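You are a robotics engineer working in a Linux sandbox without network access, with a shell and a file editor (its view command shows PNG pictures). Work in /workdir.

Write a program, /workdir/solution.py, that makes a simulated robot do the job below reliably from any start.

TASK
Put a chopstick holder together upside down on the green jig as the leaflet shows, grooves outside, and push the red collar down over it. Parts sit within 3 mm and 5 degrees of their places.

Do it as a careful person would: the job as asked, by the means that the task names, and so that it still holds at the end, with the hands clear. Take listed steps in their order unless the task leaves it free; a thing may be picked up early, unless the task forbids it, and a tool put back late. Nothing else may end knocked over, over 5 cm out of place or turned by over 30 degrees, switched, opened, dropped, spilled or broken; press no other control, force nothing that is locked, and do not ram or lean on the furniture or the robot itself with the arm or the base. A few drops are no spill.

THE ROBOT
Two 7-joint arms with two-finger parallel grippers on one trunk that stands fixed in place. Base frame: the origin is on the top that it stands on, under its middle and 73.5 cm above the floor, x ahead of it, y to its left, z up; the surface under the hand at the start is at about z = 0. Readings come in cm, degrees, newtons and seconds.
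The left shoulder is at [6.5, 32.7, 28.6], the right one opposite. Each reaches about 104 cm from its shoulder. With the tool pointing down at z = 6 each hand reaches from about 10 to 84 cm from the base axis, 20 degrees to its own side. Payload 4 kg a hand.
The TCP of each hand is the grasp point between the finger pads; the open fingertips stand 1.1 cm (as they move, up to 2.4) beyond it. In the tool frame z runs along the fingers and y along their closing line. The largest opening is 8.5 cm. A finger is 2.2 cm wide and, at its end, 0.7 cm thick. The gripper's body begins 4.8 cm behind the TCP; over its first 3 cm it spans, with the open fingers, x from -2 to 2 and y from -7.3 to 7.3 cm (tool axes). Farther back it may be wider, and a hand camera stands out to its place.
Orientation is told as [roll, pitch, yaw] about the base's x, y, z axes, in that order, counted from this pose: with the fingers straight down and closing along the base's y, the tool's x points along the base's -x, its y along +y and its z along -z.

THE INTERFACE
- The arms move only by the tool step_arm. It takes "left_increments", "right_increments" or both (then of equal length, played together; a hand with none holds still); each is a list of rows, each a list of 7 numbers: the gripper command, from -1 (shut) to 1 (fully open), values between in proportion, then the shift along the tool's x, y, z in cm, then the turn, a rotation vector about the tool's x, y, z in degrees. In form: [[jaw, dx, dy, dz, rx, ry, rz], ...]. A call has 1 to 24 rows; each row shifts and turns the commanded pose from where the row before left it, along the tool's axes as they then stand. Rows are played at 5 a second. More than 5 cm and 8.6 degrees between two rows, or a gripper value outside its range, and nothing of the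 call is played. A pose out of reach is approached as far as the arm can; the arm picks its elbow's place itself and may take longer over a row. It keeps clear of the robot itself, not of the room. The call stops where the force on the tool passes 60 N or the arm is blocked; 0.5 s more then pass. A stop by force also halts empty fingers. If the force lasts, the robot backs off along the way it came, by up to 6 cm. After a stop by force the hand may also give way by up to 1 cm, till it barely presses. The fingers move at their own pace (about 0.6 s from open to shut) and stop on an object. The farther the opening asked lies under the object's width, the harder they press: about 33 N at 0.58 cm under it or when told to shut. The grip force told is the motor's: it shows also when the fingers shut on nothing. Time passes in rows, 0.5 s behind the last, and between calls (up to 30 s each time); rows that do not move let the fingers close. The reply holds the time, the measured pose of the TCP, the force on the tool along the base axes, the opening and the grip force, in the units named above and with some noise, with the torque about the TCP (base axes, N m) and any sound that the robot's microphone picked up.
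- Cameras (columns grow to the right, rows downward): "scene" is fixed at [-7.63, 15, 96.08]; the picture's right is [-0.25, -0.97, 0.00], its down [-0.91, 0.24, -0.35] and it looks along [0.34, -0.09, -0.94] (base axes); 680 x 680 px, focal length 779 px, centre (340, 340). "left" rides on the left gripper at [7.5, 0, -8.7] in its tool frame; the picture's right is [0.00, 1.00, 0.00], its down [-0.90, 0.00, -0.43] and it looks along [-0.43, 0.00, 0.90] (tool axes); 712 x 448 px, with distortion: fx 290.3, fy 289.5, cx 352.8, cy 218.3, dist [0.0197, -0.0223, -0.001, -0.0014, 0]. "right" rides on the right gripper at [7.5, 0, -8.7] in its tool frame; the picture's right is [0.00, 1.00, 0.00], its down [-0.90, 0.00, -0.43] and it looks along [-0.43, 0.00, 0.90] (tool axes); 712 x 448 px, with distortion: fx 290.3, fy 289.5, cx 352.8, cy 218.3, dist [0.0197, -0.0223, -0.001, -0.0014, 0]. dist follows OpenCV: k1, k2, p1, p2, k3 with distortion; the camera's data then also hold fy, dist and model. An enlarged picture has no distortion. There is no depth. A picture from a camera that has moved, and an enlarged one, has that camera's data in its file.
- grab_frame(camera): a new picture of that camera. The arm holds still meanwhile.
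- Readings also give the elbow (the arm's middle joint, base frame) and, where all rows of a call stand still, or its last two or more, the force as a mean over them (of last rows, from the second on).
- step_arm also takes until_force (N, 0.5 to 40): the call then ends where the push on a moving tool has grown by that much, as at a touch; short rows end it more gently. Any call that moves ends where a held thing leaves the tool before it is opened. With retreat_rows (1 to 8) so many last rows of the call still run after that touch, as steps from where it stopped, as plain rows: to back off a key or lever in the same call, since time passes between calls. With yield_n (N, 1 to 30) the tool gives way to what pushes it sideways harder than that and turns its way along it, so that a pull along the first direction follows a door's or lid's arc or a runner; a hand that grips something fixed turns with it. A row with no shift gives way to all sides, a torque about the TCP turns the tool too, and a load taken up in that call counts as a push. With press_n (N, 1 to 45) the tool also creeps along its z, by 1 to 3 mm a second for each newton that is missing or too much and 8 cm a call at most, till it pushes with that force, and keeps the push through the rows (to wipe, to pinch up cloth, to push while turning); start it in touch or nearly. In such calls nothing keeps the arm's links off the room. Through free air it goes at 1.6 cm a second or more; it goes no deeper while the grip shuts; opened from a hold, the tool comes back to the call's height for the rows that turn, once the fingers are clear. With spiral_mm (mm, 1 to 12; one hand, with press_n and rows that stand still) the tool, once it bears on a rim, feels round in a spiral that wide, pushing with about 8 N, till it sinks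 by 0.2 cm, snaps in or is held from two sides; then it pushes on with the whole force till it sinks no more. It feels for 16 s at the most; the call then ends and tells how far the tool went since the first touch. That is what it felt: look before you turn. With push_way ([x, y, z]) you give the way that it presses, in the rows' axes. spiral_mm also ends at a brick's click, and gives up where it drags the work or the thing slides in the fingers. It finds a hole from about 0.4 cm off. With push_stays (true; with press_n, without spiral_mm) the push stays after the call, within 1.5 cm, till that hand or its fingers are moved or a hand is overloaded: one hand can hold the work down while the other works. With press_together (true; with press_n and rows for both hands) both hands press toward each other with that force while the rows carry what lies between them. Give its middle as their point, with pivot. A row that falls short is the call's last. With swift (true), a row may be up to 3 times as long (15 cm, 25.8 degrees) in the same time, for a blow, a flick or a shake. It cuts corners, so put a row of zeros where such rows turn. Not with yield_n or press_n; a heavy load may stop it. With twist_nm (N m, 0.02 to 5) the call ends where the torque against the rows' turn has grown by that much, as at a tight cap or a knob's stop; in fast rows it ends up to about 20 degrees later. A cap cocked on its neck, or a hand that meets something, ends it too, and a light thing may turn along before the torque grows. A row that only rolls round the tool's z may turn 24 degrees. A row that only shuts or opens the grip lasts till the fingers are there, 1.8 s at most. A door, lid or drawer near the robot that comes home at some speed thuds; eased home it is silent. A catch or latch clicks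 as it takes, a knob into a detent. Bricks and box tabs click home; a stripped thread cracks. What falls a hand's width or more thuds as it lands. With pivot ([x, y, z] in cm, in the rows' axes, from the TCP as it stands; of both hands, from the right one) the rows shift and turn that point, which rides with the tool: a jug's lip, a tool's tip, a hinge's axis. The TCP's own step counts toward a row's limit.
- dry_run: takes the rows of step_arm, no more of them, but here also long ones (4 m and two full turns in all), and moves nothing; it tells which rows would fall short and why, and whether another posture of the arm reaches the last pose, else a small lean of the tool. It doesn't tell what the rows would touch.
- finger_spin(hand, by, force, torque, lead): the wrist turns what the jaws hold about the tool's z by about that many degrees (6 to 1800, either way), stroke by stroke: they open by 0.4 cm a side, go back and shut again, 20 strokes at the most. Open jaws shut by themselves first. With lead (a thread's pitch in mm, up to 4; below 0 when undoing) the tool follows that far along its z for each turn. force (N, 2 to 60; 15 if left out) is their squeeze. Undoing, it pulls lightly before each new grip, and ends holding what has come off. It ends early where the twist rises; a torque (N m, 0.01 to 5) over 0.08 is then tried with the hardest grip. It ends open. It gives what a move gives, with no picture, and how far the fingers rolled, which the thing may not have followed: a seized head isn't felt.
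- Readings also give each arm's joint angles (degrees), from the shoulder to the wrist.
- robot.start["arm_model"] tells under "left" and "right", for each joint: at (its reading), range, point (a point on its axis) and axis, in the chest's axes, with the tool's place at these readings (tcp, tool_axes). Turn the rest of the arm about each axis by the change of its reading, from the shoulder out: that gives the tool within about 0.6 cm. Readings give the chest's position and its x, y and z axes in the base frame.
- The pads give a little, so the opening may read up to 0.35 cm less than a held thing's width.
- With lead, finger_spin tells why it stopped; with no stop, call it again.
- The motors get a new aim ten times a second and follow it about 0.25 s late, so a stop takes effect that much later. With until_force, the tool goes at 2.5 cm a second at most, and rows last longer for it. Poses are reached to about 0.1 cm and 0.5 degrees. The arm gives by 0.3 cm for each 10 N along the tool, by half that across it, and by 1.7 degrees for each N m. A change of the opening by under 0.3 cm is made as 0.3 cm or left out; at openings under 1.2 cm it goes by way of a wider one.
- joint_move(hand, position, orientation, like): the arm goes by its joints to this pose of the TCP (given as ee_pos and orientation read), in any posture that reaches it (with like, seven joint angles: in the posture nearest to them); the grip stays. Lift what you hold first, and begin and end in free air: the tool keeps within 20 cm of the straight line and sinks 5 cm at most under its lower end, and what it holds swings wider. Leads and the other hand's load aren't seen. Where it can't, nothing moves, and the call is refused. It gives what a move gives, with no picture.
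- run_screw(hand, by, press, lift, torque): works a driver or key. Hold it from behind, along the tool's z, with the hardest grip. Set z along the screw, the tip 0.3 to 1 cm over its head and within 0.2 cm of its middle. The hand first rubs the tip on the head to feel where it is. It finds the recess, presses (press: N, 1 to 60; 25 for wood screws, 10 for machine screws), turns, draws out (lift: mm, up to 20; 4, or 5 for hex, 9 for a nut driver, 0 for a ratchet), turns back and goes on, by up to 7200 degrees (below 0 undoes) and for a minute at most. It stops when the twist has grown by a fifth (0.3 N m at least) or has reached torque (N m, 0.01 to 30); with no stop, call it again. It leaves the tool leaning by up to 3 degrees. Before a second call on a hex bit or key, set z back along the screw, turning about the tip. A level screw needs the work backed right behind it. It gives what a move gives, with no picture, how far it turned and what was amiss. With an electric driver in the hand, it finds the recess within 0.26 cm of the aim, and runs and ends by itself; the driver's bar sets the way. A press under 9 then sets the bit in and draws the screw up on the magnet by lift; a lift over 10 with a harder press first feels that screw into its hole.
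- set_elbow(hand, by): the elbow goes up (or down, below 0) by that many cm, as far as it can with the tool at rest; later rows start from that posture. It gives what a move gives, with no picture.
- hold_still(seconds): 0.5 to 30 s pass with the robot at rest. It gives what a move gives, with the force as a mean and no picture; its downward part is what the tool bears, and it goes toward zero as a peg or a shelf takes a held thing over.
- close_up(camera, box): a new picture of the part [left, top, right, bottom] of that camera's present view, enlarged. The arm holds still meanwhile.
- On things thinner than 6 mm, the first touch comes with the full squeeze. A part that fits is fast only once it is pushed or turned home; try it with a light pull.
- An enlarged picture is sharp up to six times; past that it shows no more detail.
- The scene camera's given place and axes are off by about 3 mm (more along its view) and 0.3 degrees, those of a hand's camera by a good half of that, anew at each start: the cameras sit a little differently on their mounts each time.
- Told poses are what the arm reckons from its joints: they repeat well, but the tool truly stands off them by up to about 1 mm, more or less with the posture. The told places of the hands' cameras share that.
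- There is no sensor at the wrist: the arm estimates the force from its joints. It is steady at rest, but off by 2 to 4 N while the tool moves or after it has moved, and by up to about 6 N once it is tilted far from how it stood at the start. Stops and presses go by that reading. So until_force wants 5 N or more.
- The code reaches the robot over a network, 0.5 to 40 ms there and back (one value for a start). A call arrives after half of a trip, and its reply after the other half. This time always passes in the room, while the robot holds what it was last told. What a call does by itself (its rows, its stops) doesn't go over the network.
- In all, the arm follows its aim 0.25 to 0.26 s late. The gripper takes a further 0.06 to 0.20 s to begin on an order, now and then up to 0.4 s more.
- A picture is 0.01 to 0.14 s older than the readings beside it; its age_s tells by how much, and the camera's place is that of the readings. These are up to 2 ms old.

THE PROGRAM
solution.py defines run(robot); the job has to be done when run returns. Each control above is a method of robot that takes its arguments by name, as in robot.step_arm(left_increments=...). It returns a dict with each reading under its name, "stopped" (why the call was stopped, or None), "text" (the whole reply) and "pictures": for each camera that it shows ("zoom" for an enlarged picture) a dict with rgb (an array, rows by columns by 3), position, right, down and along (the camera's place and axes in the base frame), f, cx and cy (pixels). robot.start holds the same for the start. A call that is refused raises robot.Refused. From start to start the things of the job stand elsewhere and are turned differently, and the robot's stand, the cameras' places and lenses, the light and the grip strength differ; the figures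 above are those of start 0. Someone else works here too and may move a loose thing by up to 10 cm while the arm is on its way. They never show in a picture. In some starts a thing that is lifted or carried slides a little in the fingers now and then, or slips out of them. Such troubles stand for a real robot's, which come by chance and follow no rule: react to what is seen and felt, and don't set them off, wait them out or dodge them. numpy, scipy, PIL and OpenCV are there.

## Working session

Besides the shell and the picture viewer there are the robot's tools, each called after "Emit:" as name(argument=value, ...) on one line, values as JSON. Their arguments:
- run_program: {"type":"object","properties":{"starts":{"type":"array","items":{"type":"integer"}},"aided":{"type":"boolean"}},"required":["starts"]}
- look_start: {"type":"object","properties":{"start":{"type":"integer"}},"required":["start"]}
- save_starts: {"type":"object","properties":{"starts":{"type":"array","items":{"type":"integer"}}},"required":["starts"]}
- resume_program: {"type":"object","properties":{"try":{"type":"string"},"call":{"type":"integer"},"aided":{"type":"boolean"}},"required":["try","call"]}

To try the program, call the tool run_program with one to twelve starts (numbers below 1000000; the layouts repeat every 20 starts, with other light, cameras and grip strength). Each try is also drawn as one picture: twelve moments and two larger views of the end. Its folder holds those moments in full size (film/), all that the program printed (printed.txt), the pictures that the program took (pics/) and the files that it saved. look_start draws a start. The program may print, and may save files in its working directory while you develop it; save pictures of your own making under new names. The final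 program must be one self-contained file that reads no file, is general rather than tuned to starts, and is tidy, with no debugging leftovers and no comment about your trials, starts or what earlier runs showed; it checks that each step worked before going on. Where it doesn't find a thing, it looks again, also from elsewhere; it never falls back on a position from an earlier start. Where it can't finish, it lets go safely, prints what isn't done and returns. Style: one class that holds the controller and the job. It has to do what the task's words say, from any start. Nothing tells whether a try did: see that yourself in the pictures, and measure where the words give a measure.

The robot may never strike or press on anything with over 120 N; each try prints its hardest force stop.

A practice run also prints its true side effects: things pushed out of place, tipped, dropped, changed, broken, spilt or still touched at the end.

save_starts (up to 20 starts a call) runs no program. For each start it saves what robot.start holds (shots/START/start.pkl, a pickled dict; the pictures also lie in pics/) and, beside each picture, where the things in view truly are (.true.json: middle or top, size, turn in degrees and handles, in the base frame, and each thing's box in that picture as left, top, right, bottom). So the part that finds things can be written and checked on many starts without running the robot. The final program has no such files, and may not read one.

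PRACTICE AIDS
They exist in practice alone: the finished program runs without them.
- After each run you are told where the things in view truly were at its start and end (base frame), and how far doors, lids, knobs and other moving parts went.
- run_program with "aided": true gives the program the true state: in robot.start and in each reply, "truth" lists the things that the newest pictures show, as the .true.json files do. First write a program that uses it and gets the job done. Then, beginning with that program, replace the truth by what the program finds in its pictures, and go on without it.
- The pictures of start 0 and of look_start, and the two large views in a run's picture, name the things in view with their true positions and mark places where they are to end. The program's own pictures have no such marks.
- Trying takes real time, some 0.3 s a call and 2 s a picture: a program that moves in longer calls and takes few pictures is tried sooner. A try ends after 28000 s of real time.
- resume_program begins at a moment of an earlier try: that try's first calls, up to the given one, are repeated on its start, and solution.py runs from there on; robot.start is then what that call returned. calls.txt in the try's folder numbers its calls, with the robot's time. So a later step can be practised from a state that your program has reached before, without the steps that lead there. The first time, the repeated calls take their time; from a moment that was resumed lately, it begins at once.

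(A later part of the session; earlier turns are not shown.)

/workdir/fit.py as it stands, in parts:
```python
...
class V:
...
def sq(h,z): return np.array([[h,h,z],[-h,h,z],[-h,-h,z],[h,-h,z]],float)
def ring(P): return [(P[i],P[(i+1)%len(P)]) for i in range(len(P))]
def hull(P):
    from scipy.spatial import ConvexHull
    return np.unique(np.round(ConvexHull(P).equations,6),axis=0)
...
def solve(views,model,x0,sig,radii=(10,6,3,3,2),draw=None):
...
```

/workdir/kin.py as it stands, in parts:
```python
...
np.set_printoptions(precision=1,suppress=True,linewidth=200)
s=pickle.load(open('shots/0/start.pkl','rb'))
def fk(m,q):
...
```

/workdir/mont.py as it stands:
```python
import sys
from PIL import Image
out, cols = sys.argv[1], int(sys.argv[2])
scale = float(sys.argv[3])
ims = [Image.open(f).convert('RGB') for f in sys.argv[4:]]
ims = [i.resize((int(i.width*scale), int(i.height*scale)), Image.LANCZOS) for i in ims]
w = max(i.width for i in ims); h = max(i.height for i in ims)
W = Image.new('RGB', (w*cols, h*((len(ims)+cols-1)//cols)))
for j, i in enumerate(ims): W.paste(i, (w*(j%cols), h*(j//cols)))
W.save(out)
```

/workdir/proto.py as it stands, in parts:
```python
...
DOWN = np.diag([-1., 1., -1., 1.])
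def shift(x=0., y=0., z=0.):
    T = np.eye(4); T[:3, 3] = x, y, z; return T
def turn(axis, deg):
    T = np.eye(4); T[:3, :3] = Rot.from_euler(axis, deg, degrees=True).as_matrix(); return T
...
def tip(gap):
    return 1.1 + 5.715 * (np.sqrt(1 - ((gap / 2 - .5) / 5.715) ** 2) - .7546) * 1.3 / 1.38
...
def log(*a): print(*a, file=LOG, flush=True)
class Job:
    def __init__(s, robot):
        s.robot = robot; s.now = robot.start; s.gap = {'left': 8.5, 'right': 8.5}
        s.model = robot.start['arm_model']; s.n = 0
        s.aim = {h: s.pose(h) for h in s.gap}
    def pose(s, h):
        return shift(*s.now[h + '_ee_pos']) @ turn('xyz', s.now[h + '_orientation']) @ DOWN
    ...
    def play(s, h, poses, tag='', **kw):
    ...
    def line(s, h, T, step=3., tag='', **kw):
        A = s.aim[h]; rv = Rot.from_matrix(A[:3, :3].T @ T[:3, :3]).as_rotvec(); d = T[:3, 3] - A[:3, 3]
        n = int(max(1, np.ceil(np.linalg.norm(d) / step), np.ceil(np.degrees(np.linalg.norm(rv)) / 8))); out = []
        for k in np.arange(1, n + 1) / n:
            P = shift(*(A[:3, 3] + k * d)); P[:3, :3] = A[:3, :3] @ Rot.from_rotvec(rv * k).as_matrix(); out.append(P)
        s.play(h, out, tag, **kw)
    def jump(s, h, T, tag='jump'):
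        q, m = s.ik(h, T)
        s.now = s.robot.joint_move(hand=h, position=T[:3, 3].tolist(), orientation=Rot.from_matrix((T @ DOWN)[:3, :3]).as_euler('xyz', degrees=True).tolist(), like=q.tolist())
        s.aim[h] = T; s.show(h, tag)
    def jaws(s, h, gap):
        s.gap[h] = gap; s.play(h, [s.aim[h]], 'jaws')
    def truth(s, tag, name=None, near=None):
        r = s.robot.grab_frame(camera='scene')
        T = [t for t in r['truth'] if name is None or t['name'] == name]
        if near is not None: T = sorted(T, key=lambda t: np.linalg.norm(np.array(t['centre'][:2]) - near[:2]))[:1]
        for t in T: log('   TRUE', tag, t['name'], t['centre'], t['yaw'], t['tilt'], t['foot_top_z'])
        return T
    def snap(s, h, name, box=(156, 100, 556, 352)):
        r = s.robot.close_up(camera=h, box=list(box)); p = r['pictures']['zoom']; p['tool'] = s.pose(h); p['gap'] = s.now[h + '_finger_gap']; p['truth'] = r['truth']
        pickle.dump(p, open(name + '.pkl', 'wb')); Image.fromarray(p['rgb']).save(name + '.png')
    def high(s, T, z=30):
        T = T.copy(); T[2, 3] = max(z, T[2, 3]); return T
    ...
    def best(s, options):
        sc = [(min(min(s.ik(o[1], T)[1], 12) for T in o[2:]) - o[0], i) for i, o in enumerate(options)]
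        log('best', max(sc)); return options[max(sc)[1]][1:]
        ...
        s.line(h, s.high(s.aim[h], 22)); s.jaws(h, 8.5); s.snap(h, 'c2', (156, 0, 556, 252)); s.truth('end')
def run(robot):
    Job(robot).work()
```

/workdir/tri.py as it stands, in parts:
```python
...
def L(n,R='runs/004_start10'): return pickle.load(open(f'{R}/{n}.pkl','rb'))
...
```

```bash
cd /workdir; cat $(ls -d runs/* | tail -1)/log.txt | cut -c1-200 | grep -v '^jump\|^best' | sed 's/ J \[[^]]*\]//'
```

```text
 left 0.8 [39.54, 23.63, 35.39] [0.0, -0.1, 0.0] F [0.1, -0.2, 0.1] gap 8.51 0.1 
 right 4.5 [37.16, -5.9, 32.62] [0.0, 0.0, 0.0] F [0.1, 0.0, 0.1] gap 8.51 0.0 
jaws right 18.0 [26.95, 20.02, 24.02] [0.3, 0.1, -159.9] F [-0.6, -1.3, 1.8] gap 6.24 0.0 
 right 19.7 [27.04, 20.08, 6.69] [0.1, 0.1, -159.9] F [-1.8, -0.8, 0.4] gap 6.24 0.0 
 right 20.9 [27.0, 20.0, 3.7] [0.2, 0.1, -159.9] F [0.4, -1.4, 0.3] gap 6.2 0.2 
jaws right 21.8 [27.0, 20.0, 3.7] [0.1, 0.1, -159.9] F [0.4, -1.3, 0.5] gap 4.75 22.4 
   TRUE gripped square floor [27.0, 20.0, 1.9] -70.0 1 [1.6, 2.2]
 right 23.1 [27.0, 20.03, 5.77] [0.2, 0.1, -159.9] F [0.0, -1.6, -0.5] gap 4.75 22.4 
 right 24.8 [26.97, 19.98, 22.01] [0.2, 0.1, -159.9] F [-1.2, -0.2, -0.4] gap 4.75 22.7 
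 right 31.3 [34.96, 0.96, 15.41] [0.0, 0.0, -90.3] F [-1.0, -1.9, 0.0] gap 3.83 0.0 
   TRUE hover square floor [35.0, 1.0, 12.2] -1.0 4 [11.7, 12.7]
 right 31.9 [34.98, 0.95, 15.44] [0.0, 0.0, -90.3] F [-0.9, -1.5, -0.1] gap 3.89 0.0 stopped in row 1 (right hand): the held thing left the tool; the commanded pose is 
jaws right 32.9 [34.98, 0.95, 15.44] [0.0, 0.0, -90.3] F [-1.1, -1.6, -0.3] gap 5.97 0.0 
 right 33.8 [34.98, 1.02, 19.85] [0.1, 0.1, -90.3] F [0.1, -1.1, 0.4] gap 6.01 0.0 
   TRUE placed square floor [35.0, 1.0, 12.0] -1.0 0 [11.7, 12.2]
 right 35.4 [35.05, 0.99, 32.05] [0.1, 0.1, -90.3] F [0.2, -1.4, 0.1] gap 6.01 0.0 
jaws left 43.1 [39.0, 28.48, 24.01] [0.2, -0.2, 90.1] F [0.7, 0.8, -0.1] gap 2.51 0.0 
 left 44.7 [38.98, 28.53, 14.09] [0.2, -0.2, 90.1] F [-0.2, -0.5, 0.7] gap 2.51 0.1 
jaws left 45.8 [38.97, 28.53, 14.09] [-0.3, -0.1, 90.1] F [0.2, -1.1, 0.5] gap 0.56 27.4 
   TRUE gripped narrow side [39.0, 28.5, 7.1] -90.0 0 [1.2, 13.0]
 left 47.4 [39.02, 28.51, 17.17] [-0.1, -0.1, 90.1] F [0.8, -0.3, -0.7] gap 0.56 27.5 
 left 48.8 [38.92, 28.46, 28.13] [0.0, -0.2, 90.1] F [0.5, -0.4, -2.4] gap 0.56 27.8 
 left 53.4 [34.98, 5.42, 17.79] [3.0, 0.1, -0.2] F [-0.1, 0.2, -1.1] gap 0.56 27.3 
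   TRUE hover narrow side [34.9, 5.7, 10.8] 180.0 3 [4.9, 16.7]
 left 54.6 [35.0, 3.75, 17.71] [1.5, -0.1, -0.2] F [1.0, 1.0, -1.6] gap 0.56 27.7 
 left 56.4 [34.95, 3.84, 15.97] [1.5, -0.1, -0.2] F [-0.1, 0.0, -0.3] gap 0.56 27.2 
 left 57.9 [35.03, 3.59, 14.71] [2.5, 0.2, 0.2] F [0.3, 1.6, -0.5] gap 0.56 27.2 
   TRUE seated narrow side [34.9, 3.9, 7.7] -180.0 3 [1.8, 13.7]
jaws left 59.3 [35.02, 3.61, 14.71] [2.5, 0.1, 0.2] F [0.0, 1.2, -0.2] gap 1.39 0.1 
   TRUE released narrow side [34.9, 3.9, 7.7] -180.0 3 [1.8, 13.6]
 left 60.5 [35.03, 3.59, 20.75] [2.5, 0.1, 0.2] F [0.2, -1.5, -1.4] gap 1.39 0.0 
jaws left 61.8 [35.04, 3.58, 20.72] [2.5, 0.1, 0.2] F [0.3, -1.4, -1.1] gap 8.48 0.1 
   TRUE left narrow side [34.9, 3.9, 7.7] -180.0 3 [1.8, 13.6]
 left 63.0 [35.03, 3.58, 24.06] [2.4, 0.0, 0.2] F [0.0, 1.1, -1.5] gap 8.48 0.1 
 left 64.0 [34.99, 3.56, 32.05] [2.5, 0.0, 0.2] F [-0.5, -0.4, -0.3] gap 8.48 0.0 
jaws right 79.8 [39.0, -26.56, 24.03] [0.2, 0.2, 90.0] F [-1.8, -0.5, 1.3] gap 2.48 0.0 
 right 81.6 [38.99, -26.48, 13.18] [0.3, 0.2, 90.0] F [-1.1, -0.9, 0.1] gap 2.48 0.0 
jaws right 82.7 [39.0, -26.48, 13.19] [0.3, 0.2, 90.0] F [-0.9, -0.8, 0.1] gap 0.56 27.4 
   TRUE gripped narrow side [39.0, -26.5, 7.1] -90.0 0 [1.2, 13.0]
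 right 84.4 [39.04, -26.5, 16.25] [0.3, 0.2, 90.0] F [-2.0, -1.4, -0.6] gap 0.56 27.8 
 right 85.7 [38.96, -26.54, 27.23] [0.0, 0.1, 90.0] F [-1.2, -1.3, -0.8] gap 0.56 27.4 
 right 90.4 [34.98, -3.47, 16.87] [2.7, 0.1, 179.7] F [-2.6, -1.3, 1.1] gap 0.56 27.7 
   TRUE hover narrow side [35.0, -3.8, 10.8] 0.0 3 [4.9, 16.7]
 right 91.6 [34.93, -1.76, 16.81] [1.5, 0.0, -179.9] F [-1.5, -2.0, 1.6] gap 0.56 26.7 
 right 93.4 [34.95, -1.9, 15.12] [1.5, 0.0, -179.9] F [-1.4, -0.6, 3.0] gap 0.56 27.1 
 right 94.3 [35.03, -1.57, 14.7] [2.6, 0.2, -179.9] F [-1.1, -1.5, 2.5] gap 0.56 27.5 
   TRUE seated narrow side [35.1, -1.9, 8.6] 0.0 3 [2.7, 14.5]
jaws right 95.3 [35.03, -1.55, 14.7] [2.6, 0.2, -179.9] F [-0.9, -1.0, 3.1] gap 1.39 0.1 
   TRUE released narrow side [35.1, -1.9, 7.7] 0.0 3 [1.8, 13.6]
 right 96.5 [35.04, -1.57, 20.7] [2.6, 0.3, -179.9] F [-1.8, 0.4, 0.3] gap 1.39 0.1 
jaws right 97.8 [35.05, -1.51, 20.66] [2.6, 0.2, -179.9] F [-2.2, 0.5, 0.9] gap 8.48 0.0 
   TRUE left narrow side [35.1, -1.9, 7.7] 0.0 3 [1.8, 13.6]
 right 99.1 [35.1, -1.48, 24.0] [2.6, 0.3, -179.9] F [-2.5, -0.1, -0.2] gap 8.48 0.1 
jaws right 104.5 [38.98, -15.99, 23.98] [0.2, 0.0, 89.9] F [0.0, -1.0, 1.5] gap 2.51 0.1 
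 right 106.1 [38.99, -16.02, 14.08] [0.3, 0.0, 90.0] F [-1.3, -0.7, 0.3] gap 2.51 0.0 
jaws right 107.2 [38.98, -16.02, 14.09] [0.3, 0.0, 90.0] F [-1.3, -0.9, 0.4] gap 0.56 27.4 
   TRUE gripped wide side [39.0, -16.0, 7.1] -90.0 0 [1.2, 13.0]
 right 108.8 [38.98, -16.04, 17.09] [0.2, 0.0, 89.9] F [-1.1, -0.6, -0.7] gap 0.56 27.2 
 right 110.2 [38.96, -16.05, 28.1] [0.1, -0.1, 89.9] F [-1.4, -0.7, 1.2] gap 0.56 27.5 
 right 113.5 [30.6, 1.01, 17.82] [2.8, -0.1, 90.2] F [-0.2, -1.3, 0.9] gap 0.56 27.3 
   TRUE hover wide side [30.3, 1.0, 10.8] -90.0 2 [4.9, 16.8]
 right 114.6 [32.21, 0.97, 17.69] [1.5, 0.2, 89.8] F [-1.9, -0.1, 1.1] gap 0.56 27.6 
 right 116.5 [32.16, 0.99, 15.97] [1.5, 0.2, 89.8] F [0.0, -0.5, 0.1] gap 0.56 27.9 
 right 118.0 [32.38, 1.03, 14.69] [2.6, -0.1, 90.2] F [-1.8, -0.9, 0.3] gap 0.56 27.2 
   TRUE seated wide side [32.0, 1.1, 7.7] -90.0 3 [1.8, 13.6]
jaws right 119.0 [32.39, 1.02, 14.69] [2.6, -0.1, 90.2] F [-1.7, -0.9, 0.4] gap 1.39 0.0 
   TRUE released wide side [31.8, 1.1, 7.7] -90.0 1 [1.8, 13.6]
 right 120.2 [32.38, 0.94, 20.83] [2.5, -0.2, 90.2] F [-0.7, -1.4, 0.4] gap 1.39 0.0 
jaws right 121.5 [32.39, 0.97, 20.72] [2.6, -0.1, 90.2] F [-0.5, -1.4, 0.2] gap 8.51 0.1 
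   TRUE left wide side [31.8, 1.1, 7.7] -90.0 1 [1.8, 13.6]
 right 122.8 [32.36, 0.93, 24.07] [2.5, -0.2, 90.2] F [-0.6, 0.0, -0.8] gap 8.51 0.1 
 right 123.7 [32.42, 0.96, 32.13] [2.5, -0.2, 90.2] F [-1.9, -0.5, 0.1] gap 8.51 0.0 
jaws left 141.0 [38.95, 17.95, 23.94] [0.0, -0.2, 90.1] F [0.2, 0.9, -1.2] gap 2.51 0.0 
 left 142.8 [39.03, 18.02, 13.18] [0.1, -0.2, 90.1] F [-0.1, -1.5, -0.2] gap 2.51 0.1 
jaws left 143.9 [39.03, 18.02, 13.18] [0.0, -0.2, 90.1] F [0.0, -1.8, -0.3] gap 0.56 26.8 
   TRUE gripped wide side [39.0, 18.0, 7.1] -90.0 0 [1.2, 13.0]
 left 145.5 [38.98, 18.02, 16.18] [0.1, -0.2, 90.1] F [0.0, -1.0, -2.7] gap 0.56 27.6 
 left 146.9 [38.95, 18.03, 27.22] [0.0, -0.2, 90.1] F [-0.1, -0.1, -1.4] gap 0.56 27.3 
 left 159.0 [39.41, 0.98, 16.87] [2.6, 0.0, -90.2] F [-0.6, 0.1, -0.9] gap 0.56 27.6 
   TRUE hover wide side [39.6, 1.0, 10.4] 90.0 3 [4.5, 16.3]
 left 160.3 [37.78, 0.99, 16.8] [1.7, -0.2, -90.1] F [2.0, -1.1, -1.5] gap 0.56 27.6 
 left 162.0 [37.87, 0.99, 15.84] [1.3, -0.1, -90.1] F [0.4, -0.4, -1.0] gap 0.56 27.6 stopped in row 5 (left hand): the force on the tool changed by as much as w
 left 163.4 [37.61, 1.03, 14.75] [3.1, 0.0, -90.1] F [2.5, -0.1, 0.7] gap 0.56 27.2 
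   TRUE seated wide side [37.9, 1.0, 8.3] 90.0 4 [2.4, 14.2]
jaws left 164.3 [37.49, 1.04, 14.74] [3.1, 0.0, -90.1] F [0.8, -0.2, -0.4] gap 1.39 0.1 
   TRUE released wide side [38.1, 1.0, 7.7] 90.0 1 [1.8, 13.6]
 left 165.5 [37.51, 1.02, 20.81] [3.1, -0.1, -90.0] F [-0.7, 0.0, -1.3] gap 1.39 0.0 
jaws left 166.9 [37.55, 0.99, 20.77] [3.1, -0.1, -90.0] F [-0.6, 0.0, -0.9] gap 8.51 0.2 
   TRUE left wide side [38.2, 1.0, 7.7] 90.0 0 [1.8, 13.6]
 left 168.2 [37.54, 1.03, 23.97] [3.1, -0.1, -90.0] F [0.4, -1.4, -0.9] gap 8.51 0.1 
 left 169.1 [37.65, 1.01, 32.01] [3.1, 0.0, -90.0] F [-0.3, -0.6, -0.2] gap 8.51 0.1 
   TRUE all wide side [38.2, 1.0, 7.7] 90.0 0 [1.8, 13.6]
   TRUE all narrow side [35.0, 4.2, 7.7] 180.0 0 [1.8, 13.6]
   TRUE all wide side [31.8, 1.1, 7.7] -90.0 1 [1.8, 13.6]
   TRUE all narrow side [35.0, -2.2, 7.7] 0.0 0 [1.8, 13.6]
   TRUE all square floor [35.0, 1.0, 11.9] -1.0 0 [11.7, 12.2]
   TRUE all red collar [19.2, -16.7, 0.8] 73.0 0 [0.0, 1.6]
   TRUE c red collar [19.2, -16.7, 0.8] 73.0 0 [0.0, 1.6]
jaws left 198.8 [17.38, -22.8, 24.0] [0.0, -0.1, -106.9] F [0.3, 0.3, -0.8] gap 4.52 0.1 
 left 200.7 [17.35, -22.84, 5.55] [0.0, -0.1, -106.9] F [0.1, -0.4, 1.0] gap 4.52 0.0 
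 left 201.8 [17.31, -22.79, 2.54] [0.0, -0.1, -106.9] F [-0.6, 0.2, -0.2] gap 4.52 0.1 
jaws left 203.4 [17.31, -22.79, 2.55] [0.0, -0.1, -106.9] F [-0.4, 0.1, 0.1] gap 2.21 28.5 
   TRUE gripped red collar [19.1, -16.7, 0.8] 73.0 0 [0.0, 1.6]
 left 204.7 [17.3, -22.74, 4.5] [0.0, -0.1, -106.9] F [0.6, -0.2, -2.3] gap 2.21 29.1 
 left 206.6 [17.32, -22.8, 24.06] [0.0, -0.2, -106.9] F [-0.4, -0.8, -2.1] gap 2.21 28.3 
 left 210.0 [34.96, -5.42, 16.82] [0.0, 0.0, -90.1] F [0.3, -0.3, 0.2] gap 2.21 29.0 
   TRUE hover red collar [34.9, 1.0, 15.1] 90.0 0 [14.3, 15.9]
 left 211.9 [34.99, -5.46, 16.11] [0.0, 0.1, -90.1] F [-0.9, 0.5, 0.5] gap 2.21 28.8 stopped in row 5 (left hand): the force on the tool changed by as much as wa
   TRUE down red collar [34.9, 0.9, 14.4] 90.0 0 [13.6, 15.3]
jaws left 212.8 [34.98, -5.38, 16.15] [0.0, 0.1, -90.1] F [-0.4, -0.1, -0.6] gap 3.99 0.1 
 left 213.8 [34.97, -5.38, 22.06] [0.1, 0.0, -90.1] F [-0.5, -0.4, -1.3] gap 3.99 0.0 
   TRUE rel wide side [38.2, 1.0, 7.7] 90.0 0 [1.8, 13.6]
   TRUE rel narrow side [35.0, 4.2, 7.7] 180.0 0 [1.8, 13.6]
   TRUE rel wide side [31.8, 1.1, 7.7] -90.0 1 [1.8, 13.6]
   TRUE rel narrow side [35.0, -2.2, 7.7] 0.0 0 [1.8, 13.6]
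   TRUE rel square floor [35.0, 1.0, 11.9] -1.0 0 [11.7, 12.2]
   TRUE rel red collar [34.9, 1.0, 14.4] 90.0 0 [13.6, 15.2]
   TRUE rel leaflet [60.5, 3.7, 13.3] -79.0 0 [0.0, 26.5]
jaws left 220.2 [35.01, 0.97, 22.02] [0.0, 0.0, -179.8] F [0.6, 0.3, -0.4] gap 7.0 0.1 
 left 221.9 [35.07, 0.63, 16.59] [0.3, 0.3, -179.8] F [-5.9, 2.2, 34.3] gap 7.56 17.7 
 left 223.0 [35.07, 0.71, 16.95] [0.0, 0.3, -179.5] F [-0.6, 1.6, 9.5] gap 6.57 3.2 stopped in row 3 (left hand): the force on the tool changed by as much as was asked;
   TRUE push red collar [35.0, 0.4, 14.4] 90.0 0 [13.6, 15.2]
 left 224.0 [35.08, 0.64, 16.82] [0.0, 0.2, -179.9] F [0.4, -0.8, 1.3] gap 7.03 1.0 stopped in row 2 (left hand): the force on the tool changed by as much as was asked;
   TRUE push red collar [35.0, 0.4, 14.4] 90.0 0 [13.6, 15.2]
 left 225.4 [35.12, 0.62, 16.81] [0.2, 0.0, -179.8] F [0.3, 0.6, 2.1] gap 7.1 2.1 stopped in row 4 (left hand): the force on the tool changed by as much as was asked; t
   TRUE push red collar [35.0, 0.5, 14.4] 90.0 0 [13.6, 15.2]
 left 226.8 [35.13, 0.6, 16.87] [0.2, 0.0, -179.8] F [0.3, -0.5, -0.5] gap 7.0 0.1 stopped in row 4 (left hand): the force on the tool changed by as much as was asked; 
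   TRUE push red collar [35.0, 0.6, 14.4] 90.0 0 [13.6, 15.2]
 left 227.8 [35.05, 0.71, 21.93] [0.6, 0.2, -179.8] F [0.5, 0.6, -1.2] gap 7.03 0.2 
jaws left 229.3 [35.05, 0.72, 21.89] [0.5, 0.1, -179.8] F [0.9, 0.6, -1.1] gap 8.51 0.0 
   TRUE end wide side [38.2, 0.9, 7.7] 90.0 0 [1.8, 13.6]
   TRUE end narrow side [35.0, 4.0, 7.7] -180.0 2 [1.8, 13.6]
   TRUE end wide side [31.8, 0.9, 7.7] -90.0 0 [1.8, 13.6]
   TRUE end narrow side [35.0, -2.2, 7.7] 0.0 0 [1.8, 13.6]
   TRUE end square floor [35.0, 1.0, 12.0] 0.0 0 [11.7, 12.2]
   TRUE end red collar [35.0, 0.5, 14.4] 90.0 0 [13.6, 15.2]
   TRUE end leaflet [60.5, 3.7, 13.3] -79.0 0 [0.0, 26.5]
```

```bash
cd /workdir; R=runs/006_start7; python3 mont.py v/a.png 3 0.9 $R/floor0.png $R/floor1.png $R/s0a.png $R/s0b.png $R/s0c.png $R/s1c.png $R/s2c.png $R/s3c.png $R/c1.png; python3 -c "
from PIL import Image
import numpy as np
i=Image.open('runs/004_start10/j3.png').crop((300,90,620,330)).resize((960,720),Image.LANCZOS)
a=(np.array(i)/255.)**.5*255
j=Image.open('runs/003_start10/z_collar.png').crop((170,200,490,440)).resize((960,720),Image.LANCZOS)
b=(np.array(j)/255.)**.6*255
Image.fromarray(np.hstack([a,b]).astype('uint8')).save('v/b.png')"
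```

```text
(no output)
```

View /workdir/v/a.png

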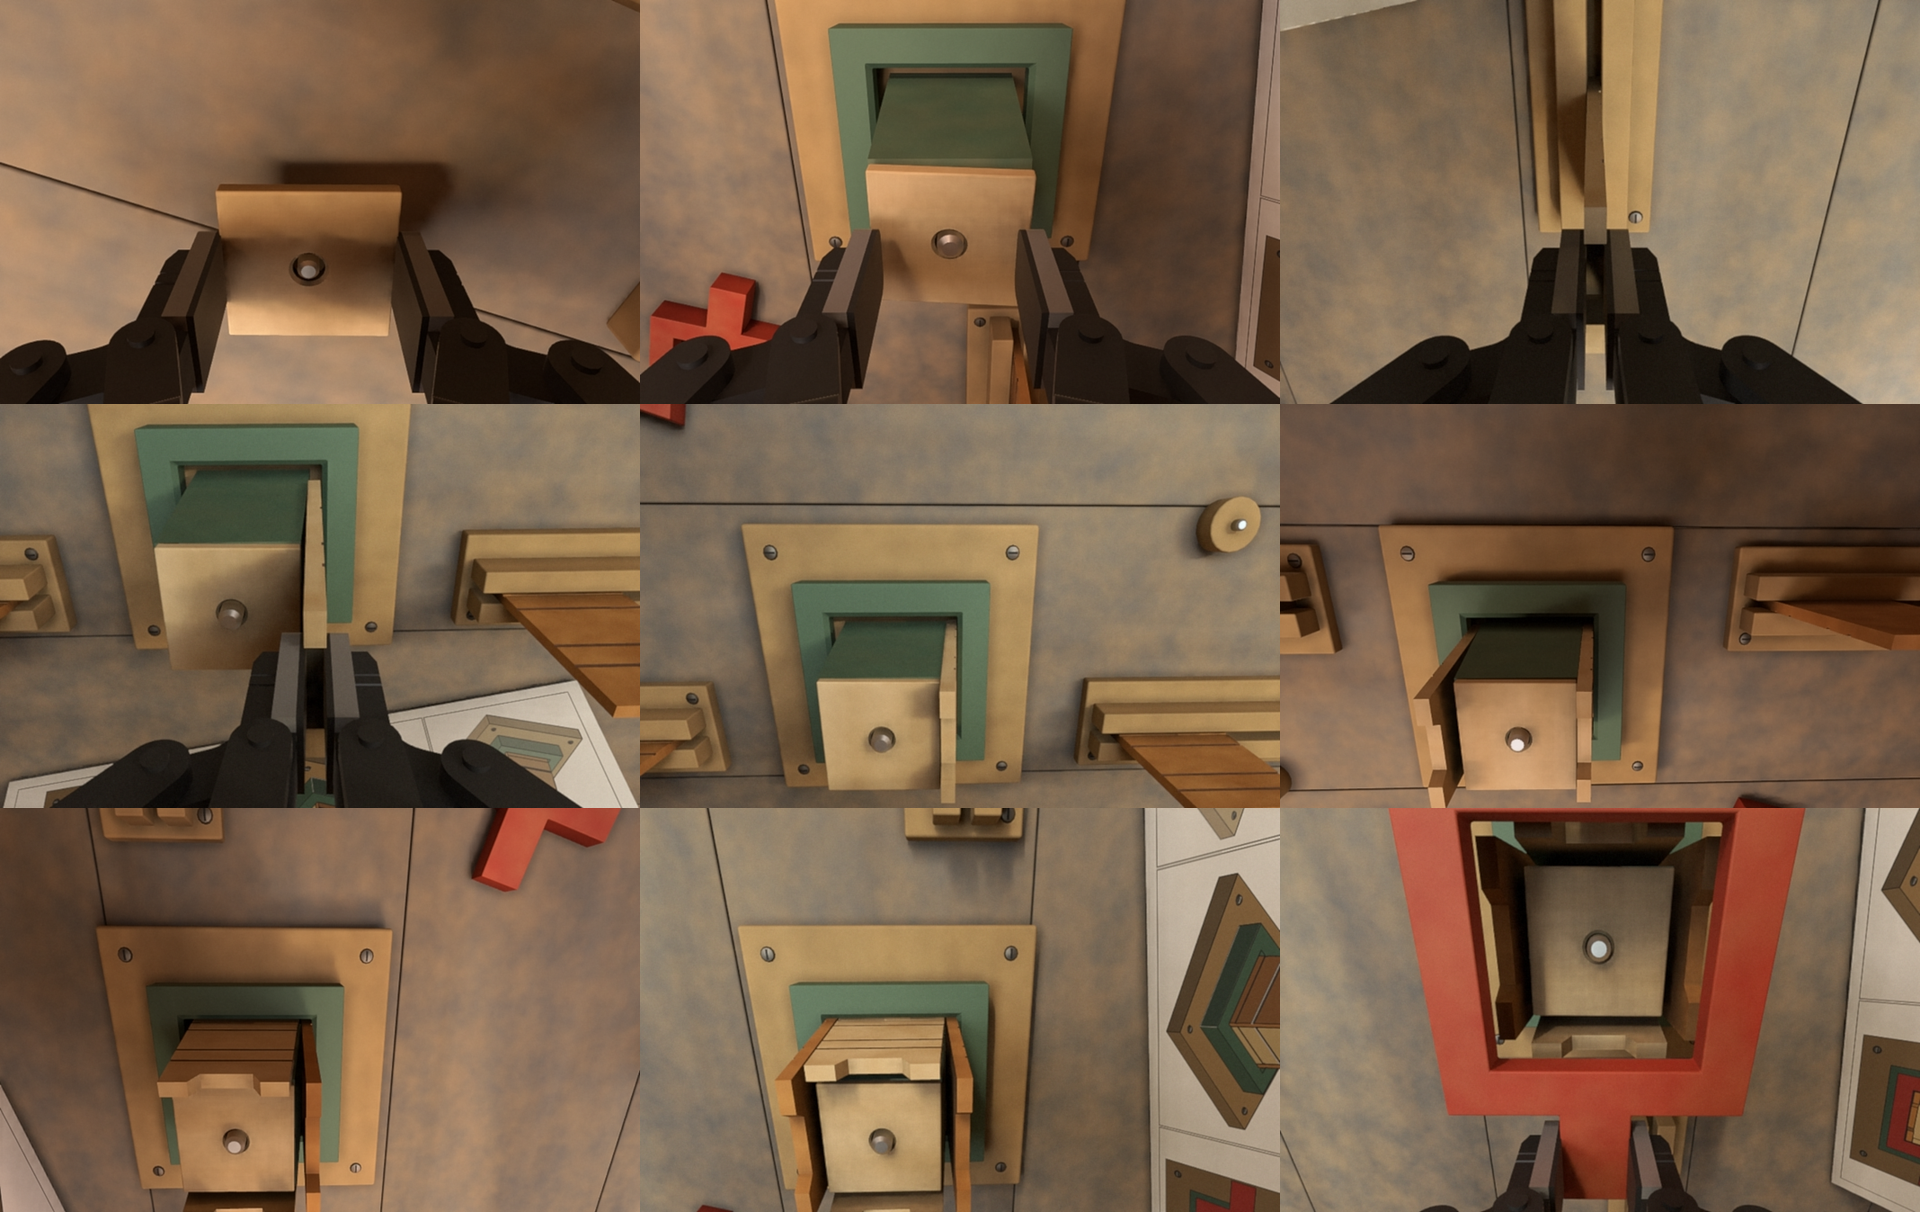

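View /workdir/v/b.png

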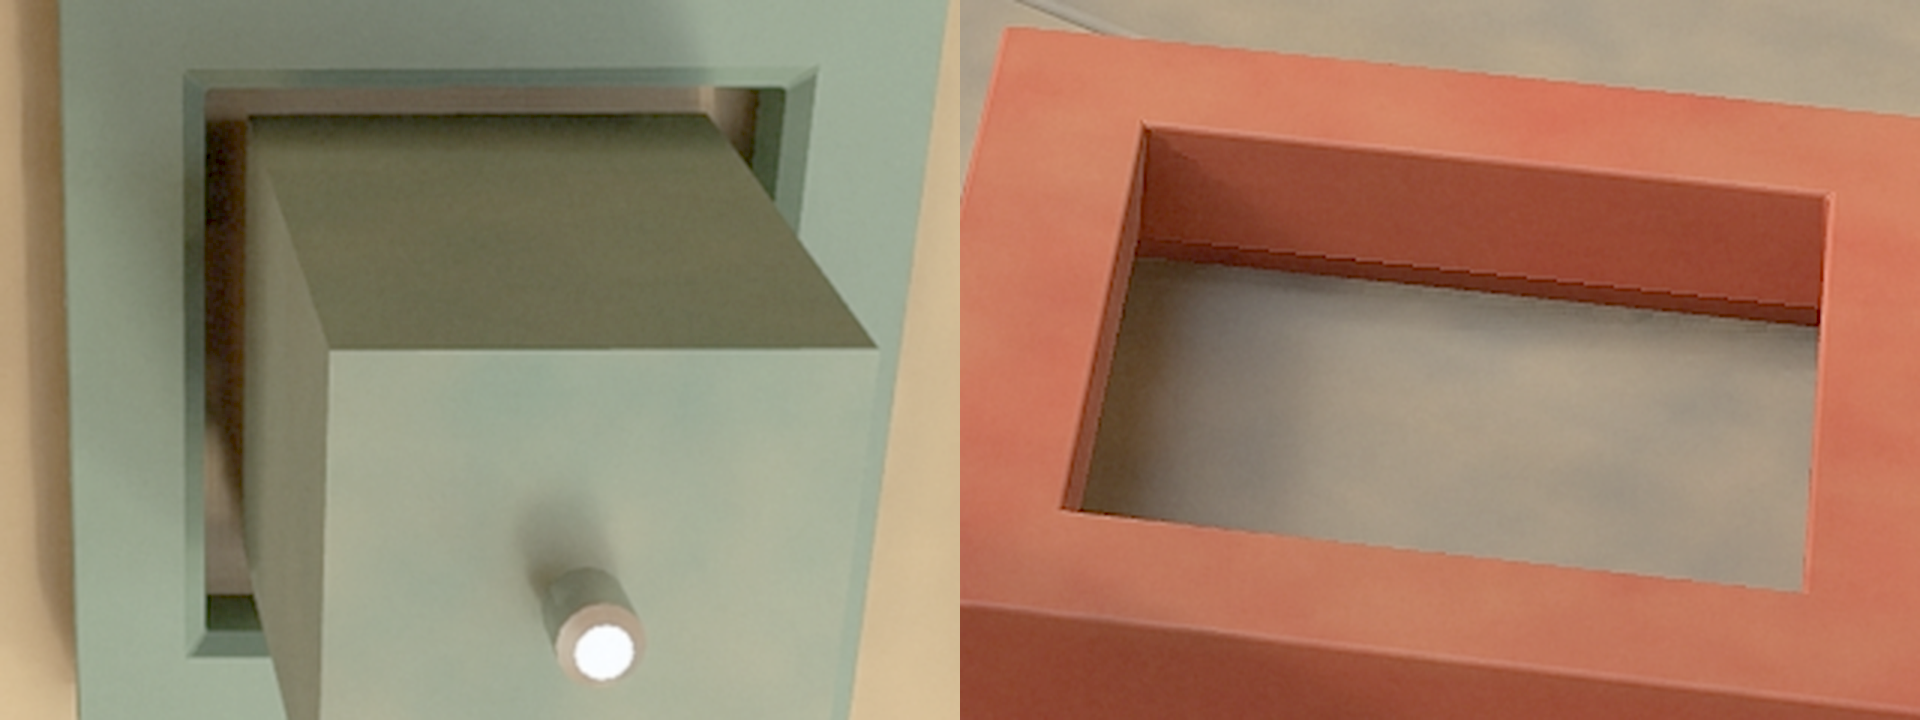

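```bash
cd /workdir; cat > mj3.py <<'EOF'
from fit import *
from tri import L
vs=[V(L('z_collar','runs/003_start10'))]
def col(x,full=True):
    kx,ky,r1,z1,r2=x; ko,ki,hl,hw=4.48,3.03,7.78,1.1
    R2=Rot.from_euler('z',118.04,degrees=True).as_matrix(); K=lambda P:np.array(P)@R2.T+[kx,ky,0]
    q=[(ko,ko),(-ko,ko),(-ko,hw),(-hl,hw),(-hl,-hw),(-ko,-hw),(-ko,-ko),(ko,-ko),(ko,-hw),(hl,-hw),(hl,hw),(ko,hw)]
    e=ring(K([(a,b,1.6) for a,b in q]))+ring(K(sq(ki,1.6)))+ring(K(sq(r1,z1)))+ring(K(sq(r2,0)))+ring(K(sq(ko,0)))
    if not full: return e,None
    so=[hull(np.vstack([K(q)[[i,(i+1)%4]] for q in (sq(ko,1.6),sq(ki,1.6),sq(ko,0),sq(r1,z1),sq(r2,0))])) for i in range(4)]
    return e,so
x=solve(vs,col,[0]*7+[21.4,-7.8,3.09,.4,3.44],[.4]*3+[.3]*3+[.01]+[.001,.001,.001,.001,.001],radii=(20,12,8,5))
x=solve(vs,col,x,[.4]*3+[.3]*3+[.01]+[.001,.001,.01,1,1],radii=(3,2,2,2));print(x)
vs=[V(L(f'j{i}')) for i in (1,2,3,4,6)]+[V(L('r2z','runs/003_start10'))]
def jig(x,full=True):
    cx,cy,rl,zl,rb,cb=x; ct,zt,ro,zr,ri=2.425,11.7,5.175,3.8,3.74
    W=lambda P:P+[cx,cy,0]
    top,bot=W(sq(ct,zt)),W(sq(cb,1.8))
    e=ring(top)+list(zip(top,bot))+ring(W(sq(ro,zr)))+ring(W(sq(ri,zr)))+ring(W(sq(rb,1.8)))+ring(W(sq(rl,zl)))+ring(bot)
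    if not full: return e,None
    so=[hull(np.vstack([top,bot]))]
    for i in range(4):
        so.append(hull(np.vstack([W(q)[[i,(i+1)%4]] for q in (sq(ro,zr),sq(ri,zr),sq(ro,1.8),sq(rb,1.8),sq(rl,zl))])))
    return e,so
for rb in (3.5,3.6,3.7):
  x=solve(vs,jig,[0,.01,-.33,.09,-.12,.03,0]+[34.99,16.02,3.52,3.45,rb,2.92],[.1]*3+[.1]*3+[.01]+[1]*6,draw='v/a.png',radii=(4,3,3));print(x[7:])
EOF
python3 mj3.py | grep '\['; grep -n "" runs/006_start7/calls.txt | sed -n '120,145p' | cut -d: -f2 | tr '\n' ';'
```

```text
[-0.54 -0.31  0.43  0.06 -0.08 -0.01 -0.   21.4  -7.8   3.07  0.44  3.44]
[34.99 16.02  3.47  3.53  3.59  2.93]
[34.99 16.02  3.47  3.53  3.6   2.93]
[34.99 16.02  3.47  3.53  3.66  2.93]
120 168.2 s step_arm;121 169.1 s step_arm;122 182.9 s joint_move;123 182.9 s grab_frame;124 183.0 s grab_frame;125 197.6 s joint_move;126 198.8 s step_arm;127 200.7 s step_arm;128 201.8 s step_arm;129 203.4 s step_arm;130 203.5 s close_up;131 203.7 s grab_frame;132 204.7 s step_arm;133 206.6 s step_arm;134 208.6 s joint_move;135 210.0 s step_arm;136 210.0 s grab_frame;137 210.1 s close_up;138 211.9 s step_arm;139 211.9 s grab_frame;140 212.8 s step_arm;141 213.8 s step_arm;142 213.8 s grab_frame;143 219.3 s joint_move;144 220.2 s step_arm;145 221.9 s step_arm;
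```

```bash
cd /workdir; python3 - <<'EOF'
import pickle
s=pickle.load(open('shots/0/start.pkl','rb'))
src=open('proto.py').read()
src=src.replace("s.model = robot.start['arm_model']","s.model = robot.start.get('arm_model') or "+repr(s['arm_model']))
src=src[:src.index('def run(robot)')]
open('protobase.py','w').write(src)
open('solution.py','w').write(src+'''
def about(axis, deg):
    T = np.eye(4); T[:3,:3] = Rot.from_rotvec(np.array(axis)/np.linalg.norm(axis)*deg, degrees=True).as_matrix(); return T
def run(robot):
    log(list(robot.start))
    s = Job(robot); h = 'left'; s.gap[h] = 0
    def tr(tag, every=False):
        for t in s.now['truth']:
            if t['name'] == 'red collar' or (every and t['name'] != 'leaflet'): log('   TRUE', tag, t['name'], t['centre'], t['yaw'], t['tilt'], t['foot_top_z'])
    s.truth('start')
    jig = shift(35, 1, 0); G = turn('z', 90) @ shift(-6.4, 0, 2.5) @ turn('z', 180) @ DOWN
    log(s.pose(h), jig @ shift(z=14.3) @ G)
    P = lambda o, c, a: jig @ shift(o, o, 13.6 + c) @ about([-1, 1, 0], a) @ G
    s.line(h, P(.5, 1.8, 0)); s.line(h, P(.5, 1.8, 12))
    for o, c, a in ((.5, .35, 12), (-.25, .35, 12), (-.25, .1, 6), (-.22, -.25, 0), (0, -.7, 0)):
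        s.line(h, P(o, c, a), .3); tr((o, c, a), True)
    s.line(h, P(0, -4.2, 0), .3, until_force=6); tr('down', True)
    s.jaws(h, 4); s.line(h, s.high(s.aim[h], 22)); tr('rel')
    h, P = s.best([(0, h, jig @ shift(z=11.6 + tip(7.)) @ turn('z', a) @ DOWN) for a in (0, 180)])
    s.jump(h, s.high(P, 22)); s.jaws(h, 7.0); s.line(h, shift(z=1.5) @ P)
    s.line(h, shift(z=-1.5) @ P, .2, until_force=6); tr('touch')
    for f in (10, 20, 30, 40):
        s.play(h, [s.aim[h]] * 12, press_n=f); tr(f)
    s.line(h, s.high(s.aim[h], 22)); s.jaws(h, 8.5); s.snap(h, 'c2', (156, 0, 556, 252)); s.truth('end')
    s.line(h, shift(18, 1, 22) @ P @ shift(*(-P[:3,:3].T @ P[:3,3])))
    for g in (8.5, 7, 4.8, 2.2, .6):
        s.jaws(h, g); T = s.aim[h].copy(); T[2, 3] = 3.2; s.line(h, T); s.line(h, shift(z=-3) @ T, .1, until_force=5); s.line(h, T); log(g, tip(g))
''')
EOF
```

```text
(no output)
```

Emit:
resume_program(try="006_start7", call=136, aided=true)

```text
start 7: the program ran to its end; ended at 283 s after 44 calls; force stops 0; side effects: none; picture: runs/007_start7/film.png
truly, at the start (base frame, cm): wide side middle [39.0, 18.0, 7.1], turned -90.0 degrees; narrow side middle [39.0, 28.5, 7.1], turned -90.0 degrees; wide side middle [39.0, -16.0, 7.1], turned -90.0 degrees; narrow side middle [39.0, -26.5, 7.1], turned -90.0 degrees; square floor middle [27.0, 20.0, 1.9], turned -70.0 degrees; red collar middle [19.2, -16.7, 0.8], turned 73.0 degrees; leaflet middle [60.5, 3.7, 13.3], turned -79.0 degrees
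truly, at the end (base frame, cm): wide side middle [37.9, 1.0, 7.7], turned 90.0 degrees; narrow side middle [35.0, 3.9, 7.7], turned 180.0 degrees; wide side middle [32.1, 1.0, 7.7], turned -90.0 degrees; narrow side middle [35.0, -1.9, 7.7], turned 0.0 degrees; square floor middle [35.0, 1.0, 12.0], turned 0.0 degrees; red collar middle [35.0, 1.0, 9.8], turned 90.0 degrees; leaflet middle [60.5, 3.7, 13.3], turned -79.0 degrees
```

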